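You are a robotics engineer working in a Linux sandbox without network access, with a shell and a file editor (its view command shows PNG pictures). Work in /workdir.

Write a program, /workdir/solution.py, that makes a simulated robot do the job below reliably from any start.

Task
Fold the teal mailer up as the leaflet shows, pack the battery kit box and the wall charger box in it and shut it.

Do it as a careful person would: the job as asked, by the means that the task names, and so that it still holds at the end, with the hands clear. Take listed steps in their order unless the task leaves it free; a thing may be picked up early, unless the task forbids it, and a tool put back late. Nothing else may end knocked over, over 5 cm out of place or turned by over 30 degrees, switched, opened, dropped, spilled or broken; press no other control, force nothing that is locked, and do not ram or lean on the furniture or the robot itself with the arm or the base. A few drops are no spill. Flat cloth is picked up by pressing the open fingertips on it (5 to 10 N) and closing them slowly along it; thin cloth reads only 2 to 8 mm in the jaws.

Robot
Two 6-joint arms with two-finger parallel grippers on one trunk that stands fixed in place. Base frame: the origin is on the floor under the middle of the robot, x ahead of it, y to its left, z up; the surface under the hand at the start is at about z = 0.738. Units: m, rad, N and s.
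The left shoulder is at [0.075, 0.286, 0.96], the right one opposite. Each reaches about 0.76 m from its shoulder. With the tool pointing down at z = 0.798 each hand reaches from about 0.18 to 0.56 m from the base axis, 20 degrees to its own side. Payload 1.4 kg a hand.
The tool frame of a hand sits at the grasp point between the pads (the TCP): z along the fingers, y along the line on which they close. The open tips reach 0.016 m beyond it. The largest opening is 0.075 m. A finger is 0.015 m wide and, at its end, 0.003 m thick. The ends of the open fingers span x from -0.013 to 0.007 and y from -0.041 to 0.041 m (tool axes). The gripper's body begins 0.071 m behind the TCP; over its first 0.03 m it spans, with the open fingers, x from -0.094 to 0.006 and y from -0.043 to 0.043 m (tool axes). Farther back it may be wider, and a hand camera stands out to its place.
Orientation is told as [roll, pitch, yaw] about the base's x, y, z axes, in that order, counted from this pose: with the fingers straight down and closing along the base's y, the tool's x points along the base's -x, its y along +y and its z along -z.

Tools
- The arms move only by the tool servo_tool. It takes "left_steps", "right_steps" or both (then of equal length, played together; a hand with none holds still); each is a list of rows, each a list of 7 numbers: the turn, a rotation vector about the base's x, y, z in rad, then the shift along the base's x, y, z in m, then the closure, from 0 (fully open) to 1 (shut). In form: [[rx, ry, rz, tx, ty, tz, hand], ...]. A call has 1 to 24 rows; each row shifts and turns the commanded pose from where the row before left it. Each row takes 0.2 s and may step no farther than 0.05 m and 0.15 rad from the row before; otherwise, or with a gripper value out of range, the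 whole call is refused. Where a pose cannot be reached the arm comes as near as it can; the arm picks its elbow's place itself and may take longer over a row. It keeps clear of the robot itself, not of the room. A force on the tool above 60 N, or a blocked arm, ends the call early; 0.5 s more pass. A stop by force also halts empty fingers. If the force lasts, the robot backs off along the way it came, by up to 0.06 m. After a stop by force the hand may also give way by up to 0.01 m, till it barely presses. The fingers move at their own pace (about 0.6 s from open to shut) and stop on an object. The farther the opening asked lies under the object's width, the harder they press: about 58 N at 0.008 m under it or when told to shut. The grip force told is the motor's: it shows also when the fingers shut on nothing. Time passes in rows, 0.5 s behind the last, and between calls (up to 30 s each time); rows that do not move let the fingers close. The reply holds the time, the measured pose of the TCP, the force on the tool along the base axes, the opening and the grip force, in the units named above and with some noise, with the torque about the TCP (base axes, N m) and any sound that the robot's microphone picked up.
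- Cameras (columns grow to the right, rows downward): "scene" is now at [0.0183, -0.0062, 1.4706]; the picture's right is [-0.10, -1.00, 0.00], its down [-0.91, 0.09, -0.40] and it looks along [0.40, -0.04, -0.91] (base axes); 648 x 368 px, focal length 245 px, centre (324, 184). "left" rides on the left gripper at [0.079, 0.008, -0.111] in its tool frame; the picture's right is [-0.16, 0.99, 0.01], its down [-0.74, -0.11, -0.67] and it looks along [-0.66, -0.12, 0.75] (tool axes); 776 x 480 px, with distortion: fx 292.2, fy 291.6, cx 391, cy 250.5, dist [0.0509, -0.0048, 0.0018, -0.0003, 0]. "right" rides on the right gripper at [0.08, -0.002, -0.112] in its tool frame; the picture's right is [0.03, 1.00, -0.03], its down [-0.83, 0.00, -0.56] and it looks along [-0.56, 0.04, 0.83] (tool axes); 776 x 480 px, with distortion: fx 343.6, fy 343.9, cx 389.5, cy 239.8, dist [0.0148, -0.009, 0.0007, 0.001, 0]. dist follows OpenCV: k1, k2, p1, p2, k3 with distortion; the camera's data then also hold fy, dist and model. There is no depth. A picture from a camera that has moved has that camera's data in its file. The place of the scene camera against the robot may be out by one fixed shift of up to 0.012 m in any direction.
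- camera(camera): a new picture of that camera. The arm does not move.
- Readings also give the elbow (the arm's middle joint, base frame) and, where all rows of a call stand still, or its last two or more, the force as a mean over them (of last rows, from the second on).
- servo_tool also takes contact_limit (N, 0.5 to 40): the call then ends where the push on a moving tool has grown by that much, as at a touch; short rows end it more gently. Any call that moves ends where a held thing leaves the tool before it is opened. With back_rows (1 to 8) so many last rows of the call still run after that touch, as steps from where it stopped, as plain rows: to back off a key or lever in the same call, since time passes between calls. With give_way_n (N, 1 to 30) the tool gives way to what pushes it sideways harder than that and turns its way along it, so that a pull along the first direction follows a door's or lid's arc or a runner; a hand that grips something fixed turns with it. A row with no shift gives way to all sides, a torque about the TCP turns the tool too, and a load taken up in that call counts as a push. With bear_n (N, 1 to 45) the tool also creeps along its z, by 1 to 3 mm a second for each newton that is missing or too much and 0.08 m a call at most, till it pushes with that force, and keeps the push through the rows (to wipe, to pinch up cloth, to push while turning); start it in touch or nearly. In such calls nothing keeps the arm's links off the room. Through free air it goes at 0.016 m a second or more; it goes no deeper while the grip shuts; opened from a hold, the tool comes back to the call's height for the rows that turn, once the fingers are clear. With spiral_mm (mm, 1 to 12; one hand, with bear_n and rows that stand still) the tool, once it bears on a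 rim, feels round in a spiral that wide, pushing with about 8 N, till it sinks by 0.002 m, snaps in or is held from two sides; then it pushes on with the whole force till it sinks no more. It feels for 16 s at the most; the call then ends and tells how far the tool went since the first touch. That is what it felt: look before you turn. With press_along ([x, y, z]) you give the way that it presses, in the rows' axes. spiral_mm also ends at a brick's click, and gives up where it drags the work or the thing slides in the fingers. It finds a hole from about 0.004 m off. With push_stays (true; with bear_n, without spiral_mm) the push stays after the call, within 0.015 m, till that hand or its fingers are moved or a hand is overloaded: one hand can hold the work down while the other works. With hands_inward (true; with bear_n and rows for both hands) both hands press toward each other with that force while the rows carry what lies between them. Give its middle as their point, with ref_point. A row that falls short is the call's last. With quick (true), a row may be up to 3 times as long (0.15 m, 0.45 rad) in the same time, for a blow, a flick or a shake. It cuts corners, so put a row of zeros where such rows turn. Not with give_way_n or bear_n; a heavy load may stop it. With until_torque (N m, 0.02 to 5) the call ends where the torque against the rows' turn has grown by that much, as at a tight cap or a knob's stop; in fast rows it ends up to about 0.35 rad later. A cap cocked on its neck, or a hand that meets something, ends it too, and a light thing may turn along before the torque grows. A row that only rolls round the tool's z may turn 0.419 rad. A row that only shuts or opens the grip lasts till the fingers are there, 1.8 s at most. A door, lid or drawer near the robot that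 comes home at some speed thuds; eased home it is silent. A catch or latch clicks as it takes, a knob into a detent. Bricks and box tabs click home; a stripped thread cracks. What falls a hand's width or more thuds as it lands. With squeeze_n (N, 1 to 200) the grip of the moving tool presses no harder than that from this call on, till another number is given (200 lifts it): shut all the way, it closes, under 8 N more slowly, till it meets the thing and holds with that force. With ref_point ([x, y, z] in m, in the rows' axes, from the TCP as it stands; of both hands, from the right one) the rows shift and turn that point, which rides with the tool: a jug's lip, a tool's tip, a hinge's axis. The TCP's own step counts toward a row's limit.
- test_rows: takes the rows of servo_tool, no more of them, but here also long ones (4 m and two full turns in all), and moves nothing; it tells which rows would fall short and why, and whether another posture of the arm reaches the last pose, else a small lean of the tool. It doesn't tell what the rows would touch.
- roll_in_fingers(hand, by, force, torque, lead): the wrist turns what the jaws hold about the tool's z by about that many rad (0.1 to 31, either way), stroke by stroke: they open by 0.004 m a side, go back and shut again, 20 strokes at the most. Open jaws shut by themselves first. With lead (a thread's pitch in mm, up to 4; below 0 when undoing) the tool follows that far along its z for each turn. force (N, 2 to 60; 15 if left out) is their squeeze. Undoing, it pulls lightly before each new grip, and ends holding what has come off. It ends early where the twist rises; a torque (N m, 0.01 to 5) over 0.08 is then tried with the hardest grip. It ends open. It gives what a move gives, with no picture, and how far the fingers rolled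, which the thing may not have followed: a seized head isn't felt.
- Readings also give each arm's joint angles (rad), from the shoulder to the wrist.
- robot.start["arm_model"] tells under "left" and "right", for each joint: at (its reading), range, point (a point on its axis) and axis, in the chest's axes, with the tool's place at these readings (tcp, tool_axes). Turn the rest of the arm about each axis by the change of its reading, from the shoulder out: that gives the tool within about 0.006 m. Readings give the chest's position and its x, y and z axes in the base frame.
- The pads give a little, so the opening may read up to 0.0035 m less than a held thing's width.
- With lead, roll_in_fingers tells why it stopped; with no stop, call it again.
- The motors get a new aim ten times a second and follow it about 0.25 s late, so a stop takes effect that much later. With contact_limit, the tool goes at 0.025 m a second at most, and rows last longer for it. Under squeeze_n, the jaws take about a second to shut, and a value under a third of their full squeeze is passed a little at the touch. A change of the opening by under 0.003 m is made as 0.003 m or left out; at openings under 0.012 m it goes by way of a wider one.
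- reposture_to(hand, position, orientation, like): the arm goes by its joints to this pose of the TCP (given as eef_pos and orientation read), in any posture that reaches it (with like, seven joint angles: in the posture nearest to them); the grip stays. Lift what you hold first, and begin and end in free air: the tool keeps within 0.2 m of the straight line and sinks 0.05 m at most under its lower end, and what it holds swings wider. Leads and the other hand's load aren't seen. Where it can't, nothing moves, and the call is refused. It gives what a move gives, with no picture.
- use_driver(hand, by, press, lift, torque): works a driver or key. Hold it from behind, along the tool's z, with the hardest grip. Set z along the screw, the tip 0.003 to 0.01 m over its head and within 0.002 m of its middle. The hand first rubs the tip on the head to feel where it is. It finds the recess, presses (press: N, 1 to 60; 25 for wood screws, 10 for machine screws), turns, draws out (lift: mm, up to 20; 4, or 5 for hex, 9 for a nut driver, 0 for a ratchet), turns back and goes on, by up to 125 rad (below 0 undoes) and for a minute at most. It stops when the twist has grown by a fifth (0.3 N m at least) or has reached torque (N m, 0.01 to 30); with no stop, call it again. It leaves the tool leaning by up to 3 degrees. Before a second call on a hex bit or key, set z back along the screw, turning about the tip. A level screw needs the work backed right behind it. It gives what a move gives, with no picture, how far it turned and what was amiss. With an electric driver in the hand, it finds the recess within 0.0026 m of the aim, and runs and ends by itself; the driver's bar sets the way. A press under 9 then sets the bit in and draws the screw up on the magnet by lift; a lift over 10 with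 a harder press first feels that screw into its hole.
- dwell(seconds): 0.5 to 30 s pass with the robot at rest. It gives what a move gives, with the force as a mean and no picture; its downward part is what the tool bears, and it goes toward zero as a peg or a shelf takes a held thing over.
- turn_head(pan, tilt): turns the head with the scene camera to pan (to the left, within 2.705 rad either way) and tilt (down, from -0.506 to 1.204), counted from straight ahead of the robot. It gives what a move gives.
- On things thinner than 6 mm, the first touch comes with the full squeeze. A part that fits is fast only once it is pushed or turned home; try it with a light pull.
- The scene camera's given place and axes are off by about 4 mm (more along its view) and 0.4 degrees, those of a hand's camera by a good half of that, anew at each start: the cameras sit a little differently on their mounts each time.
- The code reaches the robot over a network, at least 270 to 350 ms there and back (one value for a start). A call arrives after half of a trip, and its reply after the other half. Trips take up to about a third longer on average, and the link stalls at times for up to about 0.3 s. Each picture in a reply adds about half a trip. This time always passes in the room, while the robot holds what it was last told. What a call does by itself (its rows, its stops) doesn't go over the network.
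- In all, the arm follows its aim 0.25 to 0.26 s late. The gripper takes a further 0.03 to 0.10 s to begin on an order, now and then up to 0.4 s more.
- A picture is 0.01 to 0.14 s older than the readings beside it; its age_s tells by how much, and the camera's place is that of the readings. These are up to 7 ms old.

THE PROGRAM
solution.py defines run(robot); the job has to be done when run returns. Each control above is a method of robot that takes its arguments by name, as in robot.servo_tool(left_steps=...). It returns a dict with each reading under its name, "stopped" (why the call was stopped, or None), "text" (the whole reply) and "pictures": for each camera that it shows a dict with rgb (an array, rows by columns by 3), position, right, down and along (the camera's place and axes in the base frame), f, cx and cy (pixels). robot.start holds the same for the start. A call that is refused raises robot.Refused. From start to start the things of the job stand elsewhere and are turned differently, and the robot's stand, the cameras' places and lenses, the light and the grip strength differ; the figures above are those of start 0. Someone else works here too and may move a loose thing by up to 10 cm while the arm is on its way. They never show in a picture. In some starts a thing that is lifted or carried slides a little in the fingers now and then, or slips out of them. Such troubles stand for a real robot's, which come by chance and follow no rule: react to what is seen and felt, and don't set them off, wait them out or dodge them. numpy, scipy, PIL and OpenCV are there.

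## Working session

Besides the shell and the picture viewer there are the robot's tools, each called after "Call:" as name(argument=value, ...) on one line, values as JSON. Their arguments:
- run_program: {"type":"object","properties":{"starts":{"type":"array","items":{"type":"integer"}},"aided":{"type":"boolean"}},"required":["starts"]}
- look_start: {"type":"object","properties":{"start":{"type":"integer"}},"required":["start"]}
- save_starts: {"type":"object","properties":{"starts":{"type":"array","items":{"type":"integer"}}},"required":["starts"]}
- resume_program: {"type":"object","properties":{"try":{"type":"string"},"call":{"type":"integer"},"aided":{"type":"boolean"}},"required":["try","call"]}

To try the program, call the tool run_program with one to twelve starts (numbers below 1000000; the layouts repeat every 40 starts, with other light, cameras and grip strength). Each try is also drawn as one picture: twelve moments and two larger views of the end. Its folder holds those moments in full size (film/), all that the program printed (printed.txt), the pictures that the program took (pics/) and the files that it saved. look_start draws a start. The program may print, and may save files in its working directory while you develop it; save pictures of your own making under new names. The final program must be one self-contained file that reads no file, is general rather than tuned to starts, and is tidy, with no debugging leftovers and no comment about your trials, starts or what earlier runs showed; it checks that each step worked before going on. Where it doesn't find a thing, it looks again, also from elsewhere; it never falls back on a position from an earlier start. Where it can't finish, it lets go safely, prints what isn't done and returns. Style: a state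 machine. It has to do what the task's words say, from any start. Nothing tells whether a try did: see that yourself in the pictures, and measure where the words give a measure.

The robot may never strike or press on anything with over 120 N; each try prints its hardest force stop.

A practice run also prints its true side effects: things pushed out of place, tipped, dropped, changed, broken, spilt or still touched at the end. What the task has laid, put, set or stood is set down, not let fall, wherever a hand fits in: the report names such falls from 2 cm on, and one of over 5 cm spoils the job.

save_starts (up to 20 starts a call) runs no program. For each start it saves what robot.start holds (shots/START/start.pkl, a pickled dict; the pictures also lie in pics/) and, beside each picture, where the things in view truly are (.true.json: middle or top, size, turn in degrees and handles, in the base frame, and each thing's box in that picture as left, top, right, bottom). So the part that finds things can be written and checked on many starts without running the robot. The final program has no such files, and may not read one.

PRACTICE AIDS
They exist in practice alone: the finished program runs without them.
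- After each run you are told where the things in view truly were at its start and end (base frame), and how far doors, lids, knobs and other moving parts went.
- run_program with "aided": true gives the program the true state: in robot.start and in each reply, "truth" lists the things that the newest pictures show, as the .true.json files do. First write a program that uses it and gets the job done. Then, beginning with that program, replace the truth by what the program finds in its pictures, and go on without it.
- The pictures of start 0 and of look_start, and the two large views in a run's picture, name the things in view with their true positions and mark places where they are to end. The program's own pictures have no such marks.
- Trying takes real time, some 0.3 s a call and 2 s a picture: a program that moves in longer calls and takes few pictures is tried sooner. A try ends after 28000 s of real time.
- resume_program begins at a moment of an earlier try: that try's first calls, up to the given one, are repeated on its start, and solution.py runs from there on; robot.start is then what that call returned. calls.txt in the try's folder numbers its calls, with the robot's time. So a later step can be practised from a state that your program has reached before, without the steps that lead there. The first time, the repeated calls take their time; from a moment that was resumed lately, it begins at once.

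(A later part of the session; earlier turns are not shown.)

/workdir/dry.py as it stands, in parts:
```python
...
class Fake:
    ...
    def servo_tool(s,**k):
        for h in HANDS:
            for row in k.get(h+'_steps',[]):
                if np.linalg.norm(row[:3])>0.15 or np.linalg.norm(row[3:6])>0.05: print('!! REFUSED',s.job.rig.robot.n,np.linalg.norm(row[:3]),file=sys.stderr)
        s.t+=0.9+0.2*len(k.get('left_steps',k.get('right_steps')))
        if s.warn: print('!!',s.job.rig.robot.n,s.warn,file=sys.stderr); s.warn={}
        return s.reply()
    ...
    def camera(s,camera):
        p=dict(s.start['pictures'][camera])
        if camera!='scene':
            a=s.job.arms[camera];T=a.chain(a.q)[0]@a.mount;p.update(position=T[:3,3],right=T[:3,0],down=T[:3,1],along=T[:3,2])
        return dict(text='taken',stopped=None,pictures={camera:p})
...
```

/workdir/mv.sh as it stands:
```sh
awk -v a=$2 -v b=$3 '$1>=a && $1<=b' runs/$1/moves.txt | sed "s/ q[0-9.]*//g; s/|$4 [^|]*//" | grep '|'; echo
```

```bash
cd /workdir && sh mv.sh 162_start84 39 526 x | grep -v "|l" | awk '$1<100 || $1>505' | cut -c1-80 | head -24; sed -n '/def send/,/def swing/p' src/e_rig.py | sed -n '16,70p'; cat > solution.py <<'E'
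def run(robot):
    r=robot.camera(camera='right'); print([(t['name'],t['size'],t['yaw'],t['centre']) for t in r['truth'] if 'box' in t['name']],r['right_eef_pos'],r['right_orientation'])
    r=robot.servo_tool(right_steps=[[0]*6+[1]],squeeze_n=7); print([l for l in r['text'].split('\n') if 'left' not in l and 'joint' not in l])
    r=robot.camera(camera='right'); print(r['right_width'],r['right_finger_force'])
E
```

```text
43 |r -104,-331,36 e-4.6,-1.3,-1.0 F0,-1,2 p0,0,0 w74.9
45 |r -101,-329,5 e-1.5,0.3,0.1 F0,-1,1 p0,0,0 w74.9
50 |r -97,-330,55 e1.9,-0.5,0.6 F-1,1,-2 p0,0,0 w50.5
56 |r -63,-408,16 e-5.0,0.1,-1.3 F-0,0,0 p0,0,0 w50.5
60 |r -58,-408,5 e-0.1,0.1,0.8 F-0,0,1 p0,0,0 w50.5
62 |r -52,-410,43 e6.5,-1.6,3.4 F0,1,-1 p0,0,0 w59.7
70 |r 157,-232,37 e-3.7,1.5,-1.9 F-0,-1,1 p0,0,0 w74.9
74 |r 160,-236,7 e-1.0,-1.9,-0.5 F1,1,2 p0,0,0 w74.9
79 |r 162,-234,55 e1.1,0.1,-2.2 F0,-1,-3 p0,0,0 w43.3
85 |r -69,-506,19 e-3.6,0.6,0.1 F0,1,0 p0,0,0 w43.3
87 |r -64,-508,13 e2.3,-1.1,6.5 F-1,1,7 p0,0,0 w43.3
89 |r -60,-510,45 e6.2,-2.4,2.7 F0,-0,-2 p0,0,0 w53.6
508 |r -25,-353,6 e-2.3,-0.5,-0.2 F0,-0,2 p0,0,0 w74.5
513 |r -22,-353,56 e0.2,-0.8,0.2 F-1,0,-2 p0,0,0 w50.5
520 |r 1,32,24 e-1.6,-1.0,2.5 F0,-0,1 p0,0,0 w50.5
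524 |r 3,34,12 e0.9,1.5,3.5 F-0,1,1 p0,0,0 w50.5
526 |r 7,36,105 e4.0,2.9,5.5 F-0,-0,-2 p0,0,0 w60.8

                arm.aim = aim
        reply = self.call("servo_tool", **{hand + "_steps": rows[hand] for hand in aims}, **options)
        why = reply["stopped"] or next((line for line in reply["text"].split("\n") if "out of reach" in line), None)
        if not why:
            return len(ends) - 1, None
        row = re.search(r"row (\d+)", why)
        row = np.clip(int(row[1]) if row else 1, 1, ends[-1])
        for hand, arm in self.arms.items():
            if reply["stopped"] or hand + " hand out of reach" in reply["text"]:
                arm.aim, arm.aim_known = read_pose(reply, hand), False
            elif hand in aims:
                arm.aim, arm.aim_known = passed[hand][row - 1], False
        return int(np.searchsorted(ends, row)) - 1, why

    def play(self, aims, **options):
        """Go through lists of aims. Card that slips from the fingers, or a row a little short, is no reason to stop."""
        hitches, carrying = 0, any(self.arms[hand].cargo for hand in aims)
        while any(aims.values()):
            done, why = self.send(aims, **options)
            if why:
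                hitches += 1
                short = re.search(r"short by ([\d.]+) m", why)
                done += hitches * bool(short)
                if hitches > 8 or not (float(short[1]) < 0.05 if short else "left the tool" in why and not carrying):
                    raise Trouble(why)
            aims = {hand: rest[done:] for hand, rest in aims.items()}

    def fix_aim(self, hand):
        """After a call that was cut short, tell the robot the hand's aim anew."""
        arm = self.arms[hand]
        turn = Rotation.from_matrix(arm.aim[:3, :3] @ TOOL_DOWN).as_euler("xyz")
        if arm.aim_known and np.linalg.norm(gap(arm.tip, arm.goal)[0]) < 0.01:
            return
        with suppress(Trouble):
            self.call("reposture_to", hand=hand, position=arm.aim[:3, 3].tolist(), orientation=turn.tolist(),
                      like=np.insert(arm.aim_q, 2, 0).tolist())
            arm.aim_known = True

    def move(self, paths, **options):
        """Lead the fingertips along straight lines through stops; the hands pass their k-th stops together."""
        arms = {hand: self.arms[hand] for hand in paths}
        last = {hand: Stop(arm.goal, arm.opening, arm.push) for hand, arm in arms.items()}
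        rows, first = {hand: [] for hand in paths}, {hand: arm.opening for hand, arm in arms.items()}
        for stops in zip(*paths.values()):
            stops = dict(zip(paths, stops))
            count = max(stops[hand].rows_from(last[hand]) for hand in paths)
            for hand, arm in arms.items():
                a, b = last[hand], stops[hand]
                arm.push_at = b.at
                for u in np.arange(1, count + 1) / count:
                    arm.push = (1 - u) * np.asarray(a.force) + u * np.asarray(b.force)
                    arm.opening = (1 - u) * a.opening + u * b.opening
                    arm.trim *= 1 if b.trimmed else 0.75
                    rows[hand].append(arm.row_to(arm.solve(blend(a.pose, b.pose, u), arm.goal_q)[0]))
                rows[hand] += [arm.row_to(arm.goal_q)] * max(stop.pause for stop in stops.values())
```

Call:
resume_program(try="162_start84", call=536, aided=true)

```text
start 84: the program crashed; ended at 1251 s after 1 calls; force stops 0; side effects: the hand isn't clear of post charger; picture: runs/163_start84/film.png
truly, at the start (base frame, m): teal mailer middle [0.393, 0.126, 0.741], turned -85.0 degrees; battery kit box middle [0.324, -0.21, 0.748], turned 74.0 degrees; teal mailer inside top [0.397, 0.127, 0.743], turned -85.0 degrees; wall charger box middle [0.576, -0.089, 0.752], turned 21.0 degrees; teal mailer front wall middle [0.293, 0.117, 0.741], turned to 0.0 degrees (shut 90.0, open 0.0); teal mailer left front ear middle [0.281, 0.251, 0.741], turned to -0.0 degrees (shut 90.0, open 0.0); teal mailer right front ear middle [0.306, -0.017, 0.741], turned to -0.0 degrees (shut 90.0, open 0.0); teal mailer left outer wall middle [0.38, 0.269, 0.741], turned to 0.0 degrees (shut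 90.0, open 0.0); lens ring middle [0.469, -0.425, 0.755], turned -94.0 degrees; teal mailer left wall top middle [0.376, 0.306, 0.741], turned to 0.0 degrees (shut 90.0, open 0.0); teal mailer right outer wall middle [0.406, -0.016, 0.741], turned to 0.0 degrees (shut 90.0, open 0.0); teal mailer back wall middle [0.494, 0.136, 0.741], turned to -0.0 degrees (shut 90.0, open 0.0); lens ring middle [0.473, -0.374, 0.755], turned -94.0 degrees; teal mailer left inner wall middle [0.373, 0.343, 0.741], turned to 0.0 degrees (shut 90.0, open 0.0); teal mailer right wall top middle [0.41, -0.054, 0.741], turned to 0.0 degrees (shut 90.0, open 0.0); teal mailer left back ear middle [0.48, 0.27, 0.741], turned to 0.0 degrees (shut 90.0, open 0.0)
truly, at the end (base frame, m): teal mailer middle [0.418, 0.064, 0.741], turned -93.0 degrees; battery kit box middle [0.427, 0.097, 0.751], turned -3.0 degrees; teal mailer inside top [0.422, 0.064, 0.743], turned -93.0 degrees; wall charger box middle [0.377, -0.386, 0.752], turned -90.0 degrees; lens ring middle [0.473, -0.374, 0.755], turned -94.0 degrees; lens ring middle [0.469, -0.425, 0.755], turned -94.0 degrees; camera module middle [0.477, -0.311, 0.758], turned -94.0 degrees; sim reader middle [0.525, -0.376, 0.757], turned -94.0 degrees; loudspeaker middle [0.521, -0.432, 0.757], turned -94.0 degrees; camera module middle [0.481, -0.26, 0.758], turned -94.0 degrees; vibration motor middle [0.529, -0.317, 0.757], turned -94.0 degrees; parts carrier middle [0.539, -0.353, 0.748], turned -94.0 degrees; earpiece middle [0.533, -0.264, 0.757], turned -94.0 degrees; phone battery pack middle [0.596, -0.374, 0.758], turned -94.0 degrees; charging coil middle [0.59, -0.453, 0.755], turned -94.0 degrees; charging port board middle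 [0.6, -0.31, 0.757], turned -94.0 degrees
truly, parts that move: teal mailer front wall turns from 90 (shut) to 0 (open) degrees: 0 at the start, 0 to 145.4 on the way, 89.4 at the end; teal mailer left front ear turns from 90 (shut) to 0 (open) degrees: -0 at the start, -17.9 to 158.1 on the way, 89.6 at the end; teal mailer right front ear turns from 90 (shut) to 0 (open) degrees: -0 at the start, -18.8 to 158 on the way, 89.6 at the end; teal mailer left outer wall turns from 90 (shut) to 0 (open) degrees: 0 at the start, -4.5 to 90.5 on the way, 89.6 at the end; teal mailer left wall top turns from 90 (shut) to 0 (open) degrees: 0 at the start, -0.4 to 94.3 on the way, 91.2 at the end; teal mailer right outer wall turns from 90 (shut) to 0 (open) degrees: 0 at the start, -3 to 90.4 on the way, 89.6 at the end; teal mailer back wall turns from 90 (shut) to 0 (open) degrees: -0 at the start, -0 to 145.5 on the way, 89.4 at the end; teal mailer left inner wall turns from 90 (shut) to 0 (open) degrees: 0 at the start, 0 to 127.8 on the way, 88.2 at the end
Traceback (most recent call last):
  File "solution.py", line 2, in run
    r=robot.camera(camera='right'); print([(t['name'],t['size'],t['yaw'],t['centre']) for t in r['truth'] if 'box' in t['name']],r['right_eef_pos'],r['right_orientation'])
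                                                                                                                                 ~^^^^^^^^^^^^^^^^^
KeyError: 'right_eef_pos'
```

```bash
cd /workdir && cat > solution.py <<'E'
def run(robot):
    def go(w,n=1,**k):
        r=robot.servo_tool(right_steps=[[0]*6+[1-w/75]]*n,**k); print(w,k,'t',r['time_s'],'w',r['right_width'],'F',r['right_finger_force'],[l for l in r['text'].split('\n') if 'heard' in l])
    r=robot.camera(camera='right'); print([(t['size']) for t in r['truth'] if 'charger' in t['name']])
    for s in (2,4,7):
        go(52,squeeze_n=200); go(0,squeeze_n=s)
    go(52,squeeze_n=200); go(40,squeeze_n=7)
    for s in (4,7,7,7):
        go(75,squeeze_n=200); go(0,squeeze_n=s)
    for s in (9,12,15,18,22,26,30,36,44): go(0,3,squeeze_n=s)
E
```

```text
(no output)
```

Call:
resume_program(try="162_start84", call=536, aided=true)

```text
start 84: the program ran to its end; ended at 1301 s after 26 calls; force stops 0; side effects: post charger broken; post charger is still touched; picture: runs/164_start84/film.png
truly, at the start (base frame, m): teal mailer middle [0.393, 0.126, 0.741], turned -85.0 degrees; battery kit box middle [0.324, -0.21, 0.748], turned 74.0 degrees; teal mailer inside top [0.397, 0.127, 0.743], turned -85.0 degrees; wall charger box middle [0.576, -0.089, 0.752], turned 21.0 degrees; teal mailer front wall middle [0.293, 0.117, 0.741], turned to 0.0 degrees (shut 90.0, open 0.0); teal mailer left front ear middle [0.281, 0.251, 0.741], turned to -0.0 degrees (shut 90.0, open 0.0); teal mailer right front ear middle [0.306, -0.017, 0.741], turned to -0.0 degrees (shut 90.0, open 0.0); teal mailer left outer wall middle [0.38, 0.269, 0.741], turned to 0.0 degrees (shut 90.0, open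 0.0); lens ring middle [0.469, -0.425, 0.755], turned -94.0 degrees; teal mailer left wall top middle [0.376, 0.306, 0.741], turned to 0.0 degrees (shut 90.0, open 0.0); teal mailer right outer wall middle [0.406, -0.016, 0.741], turned to 0.0 degrees (shut 90.0, open 0.0); teal mailer back wall middle [0.494, 0.136, 0.741], turned to -0.0 degrees (shut 90.0, open 0.0); lens ring middle [0.473, -0.374, 0.755], turned -94.0 degrees; teal mailer left inner wall middle [0.373, 0.343, 0.741], turned to 0.0 degrees (shut 90.0, open 0.0); teal mailer right wall top middle [0.41, -0.054, 0.741], turned to 0.0 degrees (shut 90.0, open 0.0); teal mailer left back ear middle [0.48, 0.27, 0.741], turned to 0.0 degrees (shut 90.0, open 0.0)
truly, at the end (base frame, m): teal mailer middle [0.418, 0.064, 0.741], turned -93.0 degrees; battery kit box middle [0.427, 0.097, 0.751], turned -3.0 degrees; teal mailer inside top [0.422, 0.064, 0.743], turned -93.0 degrees; wall charger box middle [0.378, -0.387, 0.752], turned -92.0 degrees; lens ring middle [0.473, -0.374, 0.755], turned -94.0 degrees; lens ring middle [0.469, -0.425, 0.755], turned -94.0 degrees; camera module middle [0.477, -0.311, 0.758], turned -94.0 degrees; sim reader middle [0.525, -0.376, 0.757], turned -94.0 degrees; loudspeaker middle [0.521, -0.432, 0.757], turned -94.0 degrees; parts carrier middle [0.539, -0.353, 0.748], turned -94.0 degrees; earpiece middle [0.533, -0.264, 0.757], turned -94.0 degrees; phone battery pack middle [0.596, -0.374, 0.758], turned -94.0 degrees; charging coil middle [0.59, -0.453, 0.755], turned -94.0 degrees; charging port board middle [0.6, -0.31, 0.757], turned -94.0 degrees; logic board middle [0.604, -0.258, 0.757], turned -94.0 degrees; yellow cloth middle [0.33, 0.689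, 0.758], its own corners [[0.411, 0.714, 0.746], [0.37, 0.645, 0.742], [0.249, 0.655, 0.741], [0.274, 0.794, 0.742]], 29% lying open
truly, parts that move: teal mailer front wall turns from 90 (shut) to 0 (open) degrees: 0 at the start, 0 to 0 on the way, 0 at the end; teal mailer left front ear turns from 90 (shut) to 0 (open) degrees: -0 at the start, -0 to -0 on the way, -0 at the end; teal mailer right front ear turns from 90 (shut) to 0 (open) degrees: -0 at the start, -0 to -0 on the way, -0 at the end; teal mailer left outer wall turns from 90 (shut) to 0 (open) degrees: 0 at the start, 0 to 0 on the way, 0 at the end; teal mailer left wall top turns from 90 (shut) to 0 (open) degrees: 0 at the start, 0 to 0 on the way, 0 at the end; teal mailer right outer wall turns from 90 (shut) to 0 (open) degrees: 0 at the start, 0 to 0 on the way, 0 at the end; teal mailer back wall turns from 90 (shut) to 0 (open) degrees: -0 at the start, -0 to -0 on the way, -0 at the end; teal mailer left inner wall turns from 90 (shut) to 0 (open) degrees: 0 at the start, 0 to 0 on the way, 0 at the end
[[0.08, 0.045, 0.025]]
52 {'squeeze_n': 200} t 1252.6 w 0.0517 F 0.1 []
0 {'squeeze_n': 2} t 1254.0 w 0.0429 F 10.4 []
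52 {'squeeze_n': 200} t 1255.1 w 0.0524 F 0.1 ['heard: crack']
0 {'squeeze_n': 4} t 1257.0 w 0.0407 F 7.5 []
52 {'squeeze_n': 200} t 1258.3 w 0.0517 F 0.0 []
0 {'squeeze_n': 7} t 1260.2 w 0.0407 F 6.1 []
52 {'squeeze_n': 200} t 1261.3 w 0.0517 F 0.1 []
40 {'squeeze_n': 7} t 1264.0 w 0.0399 F 0.0 []
75 {'squeeze_n': 200} t 1265.3 w 0.0749 F 0.1 []
0 {'squeeze_n': 4} t 1269.7 w 0.0331 F 4.3 []
75 {'squeeze_n': 200} t 1271.5 w 0.0745 F 0.0 []
0 {'squeeze_n': 7} t 1276.1 w 0.0327 F 8.0 []
75 {'squeeze_n': 200} t 1277.4 w 0.0749 F 0.1 []
0 {'squeeze_n': 7} t 1281.8 w 0.0323 F 5.0 []
75 {'squeeze_n': 200} t 1283.1 w 0.0749 F 0.1 []
0 {'squeeze_n': 7} t 1287.1 w 0.0319 F 10.7 []
0 {'squeeze_n': 9} t 1288.6 w 0.0319 F 11.0 []
0 {'squeeze_n': 12} t 1290.0 w 0.0319 F 10.4 []
0 {'squeeze_n': 15} t 1291.4 w 0.0319 F 10.8 []
0 {'squeeze_n': 18} t 1292.9 w 0.0315 F 16.0 []
0 {'squeeze_n': 22} t 1294.5 w 0.0308 F 17.6 []
0 {'squeeze_n': 26} t 1296.0 w 0.0274 F 23.4 []
0 {'squeeze_n': 30} t 1297.6 w 0.0236 F 26.7 []
0 {'squeeze_n': 36} t 1299.1 w 0.0213 F 33.8 []
0 {'squeeze_n': 44} t 1300.6 w 0.0213 F 34.2 []
```

```bash
cd /workdir && cat > solution.py <<'E'
def run(robot):
    def go(*ws,**k):
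        r=robot.servo_tool(right_steps=[[0]*6+[1-w/75] for w in ws],**k); print('%g:%.1f/%.0f%s'%(ws[-1],r['right_width']*1000,r['right_finger_force'],'CRACK'*('crack' in r['text'])),end=' '); return r
    go(52,squeeze_n=7)
    for w in (46,45,44.5,44,43.5,43,42.5,42):
        go(w+4,w+4,w+4,w,w,w)
    print()
    for k in range(4):
        go(47); go(42.5); go(0); go(0,0,0)
    print()
    for k in range(12):
        go(75); go(0)
E
```

```text
(no output)
```

Call:
resume_program(try="162_start84", call=536)

```text
start 84: the program ran to its end; ended at 1361 s after 49 calls; force stops 0; side effects: post charger broken; post charger is still touched; picture: runs/165_start84/film.png
truly, at the start (base frame, m): teal mailer middle [0.393, 0.126, 0.741], turned -85.0 degrees; battery kit box middle [0.324, -0.21, 0.748], turned 74.0 degrees; teal mailer inside top [0.397, 0.127, 0.743], turned -85.0 degrees; wall charger box middle [0.576, -0.089, 0.752], turned 21.0 degrees; teal mailer front wall middle [0.293, 0.117, 0.741], turned to 0.0 degrees (shut 90.0, open 0.0); teal mailer left front ear middle [0.281, 0.251, 0.741], turned to -0.0 degrees (shut 90.0, open 0.0); teal mailer right front ear middle [0.306, -0.017, 0.741], turned to -0.0 degrees (shut 90.0, open 0.0); teal mailer left outer wall middle [0.38, 0.269, 0.741], turned to 0.0 degrees (shut 90.0, open 0.0); lens ring middle [0.469, -0.425, 0.755], turned -94.0 degrees; teal mailer left wall top middle [0.376, 0.306, 0.741], turned to 0.0 degrees (shut 90.0, open 0.0); teal mailer right outer wall middle [0.406, -0.016, 0.741], turned to 0.0 degrees (shut 90.0, open 0.0); teal mailer back wall middle [0.494, 0.136, 0.741], turned to -0.0 degrees (shut 90.0, open 0.0); lens ring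 middle [0.473, -0.374, 0.755], turned -94.0 degrees; teal mailer left inner wall middle [0.373, 0.343, 0.741], turned to 0.0 degrees (shut 90.0, open 0.0); teal mailer right wall top middle [0.41, -0.054, 0.741], turned to 0.0 degrees (shut 90.0, open 0.0); teal mailer left back ear middle [0.48, 0.27, 0.741], turned to 0.0 degrees (shut 90.0, open 0.0)
truly, at the end (base frame, m): teal mailer middle [0.418, 0.064, 0.741], turned -93.0 degrees; battery kit box middle [0.427, 0.097, 0.751], turned -3.0 degrees; teal mailer inside top [0.422, 0.064, 0.743], turned -93.0 degrees; wall charger box middle [0.378, -0.386, 0.752], turned -92.0 degrees; lens ring middle [0.473, -0.374, 0.755], turned -94.0 degrees; lens ring middle [0.469, -0.425, 0.755], turned -94.0 degrees; camera module middle [0.477, -0.311, 0.758], turned -94.0 degrees; sim reader middle [0.525, -0.376, 0.757], turned -94.0 degrees; loudspeaker middle [0.521, -0.432, 0.757], turned -94.0 degrees; parts carrier middle [0.539, -0.353, 0.748], turned -94.0 degrees; earpiece middle [0.533, -0.264, 0.757], turned -94.0 degrees; phone battery pack middle [0.596, -0.374, 0.758], turned -94.0 degrees; charging coil middle [0.59, -0.453, 0.755], turned -94.0 degrees; charging port board middle [0.6, -0.31, 0.757], turned -94.0 degrees; logic board middle [0.604, -0.258, 0.757], turned -94.0 degrees; yellow cloth middle [0.33, 0.689, 0.758], its own corners [[0.411, 0.714, 0.746], [0.37, 0.645, 0.742], [0.249, 0.655, 0.741], [0.274, 0.794, 0.742]], 29% lying open
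truly, parts that move: teal mailer front wall turns from 90 (shut) to 0 (open) degrees: 0 at the start, 0 to 0 on the way, 0 at the end; teal mailer left front ear turns from 90 (shut) to 0 (open) degrees: -0 at the start, -0 to -0 on the way, -0 at the end; teal mailer right front ear turns from 90 (shut) to 0 (open) degrees: -0 at the start, -0 to -0 on the way, -0 at the end; teal mailer left outer wall turns from 90 (shut) to 0 (open) degrees: 0 at the start, 0 to 0 on the way, 0 at the end; teal mailer left wall top turns from 90 (shut) to 0 (open) degrees: 0 at the start, 0 to 0 on the way, 0 at the end; teal mailer right outer wall turns from 90 (shut) to 0 (open) degrees: 0 at the start, 0 to 0 on the way, 0 at the end; teal mailer back wall turns from 90 (shut) to 0 (open) degrees: -0 at the start, -0 to -0 on the way, -0 at the end; teal mailer left inner wall turns from 90 (shut) to 0 (open) degrees: 0 at the start, 0 to 0 on the way, 0 at the end
52:52.8/0 46:44.8/1 45:45.2/1 44.5:44.5/2 44:43.3/8 43.5:42.9/8 43:41.4/9 42.5:43.3/0 42:43.3/0 
47:47.5/0 42.5:42.2/4 0:36.1/16CRACK 0:33.8/7 47:47.1/0 42.5:44.1/0 0:33.8/9 0:33.8/9 47:46.7/0 42.5:43.7/0 0:33.8/11 0:33.8/10 47:46.7/0 42.5:43.7/0 0:33.1/6 0:33.1/6 
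75:74.9/0 0:33.4/4 75:74.9/0 0:32.7/5 75:74.9/0 0:31.9/5 75:74.9/0 0:31.9/10 75:74.9/0 0:31.9/10 75:74.9/0 0:31.9/10 75:74.9/0 0:31.9/10 75:74.9/0 0:31.9/10 75:74.9/0 0:31.9/9 75:74.9/0 0:31.9/10 75:74.9/0 0:31.9/10 75:74.9/0 0:31.9/10
```

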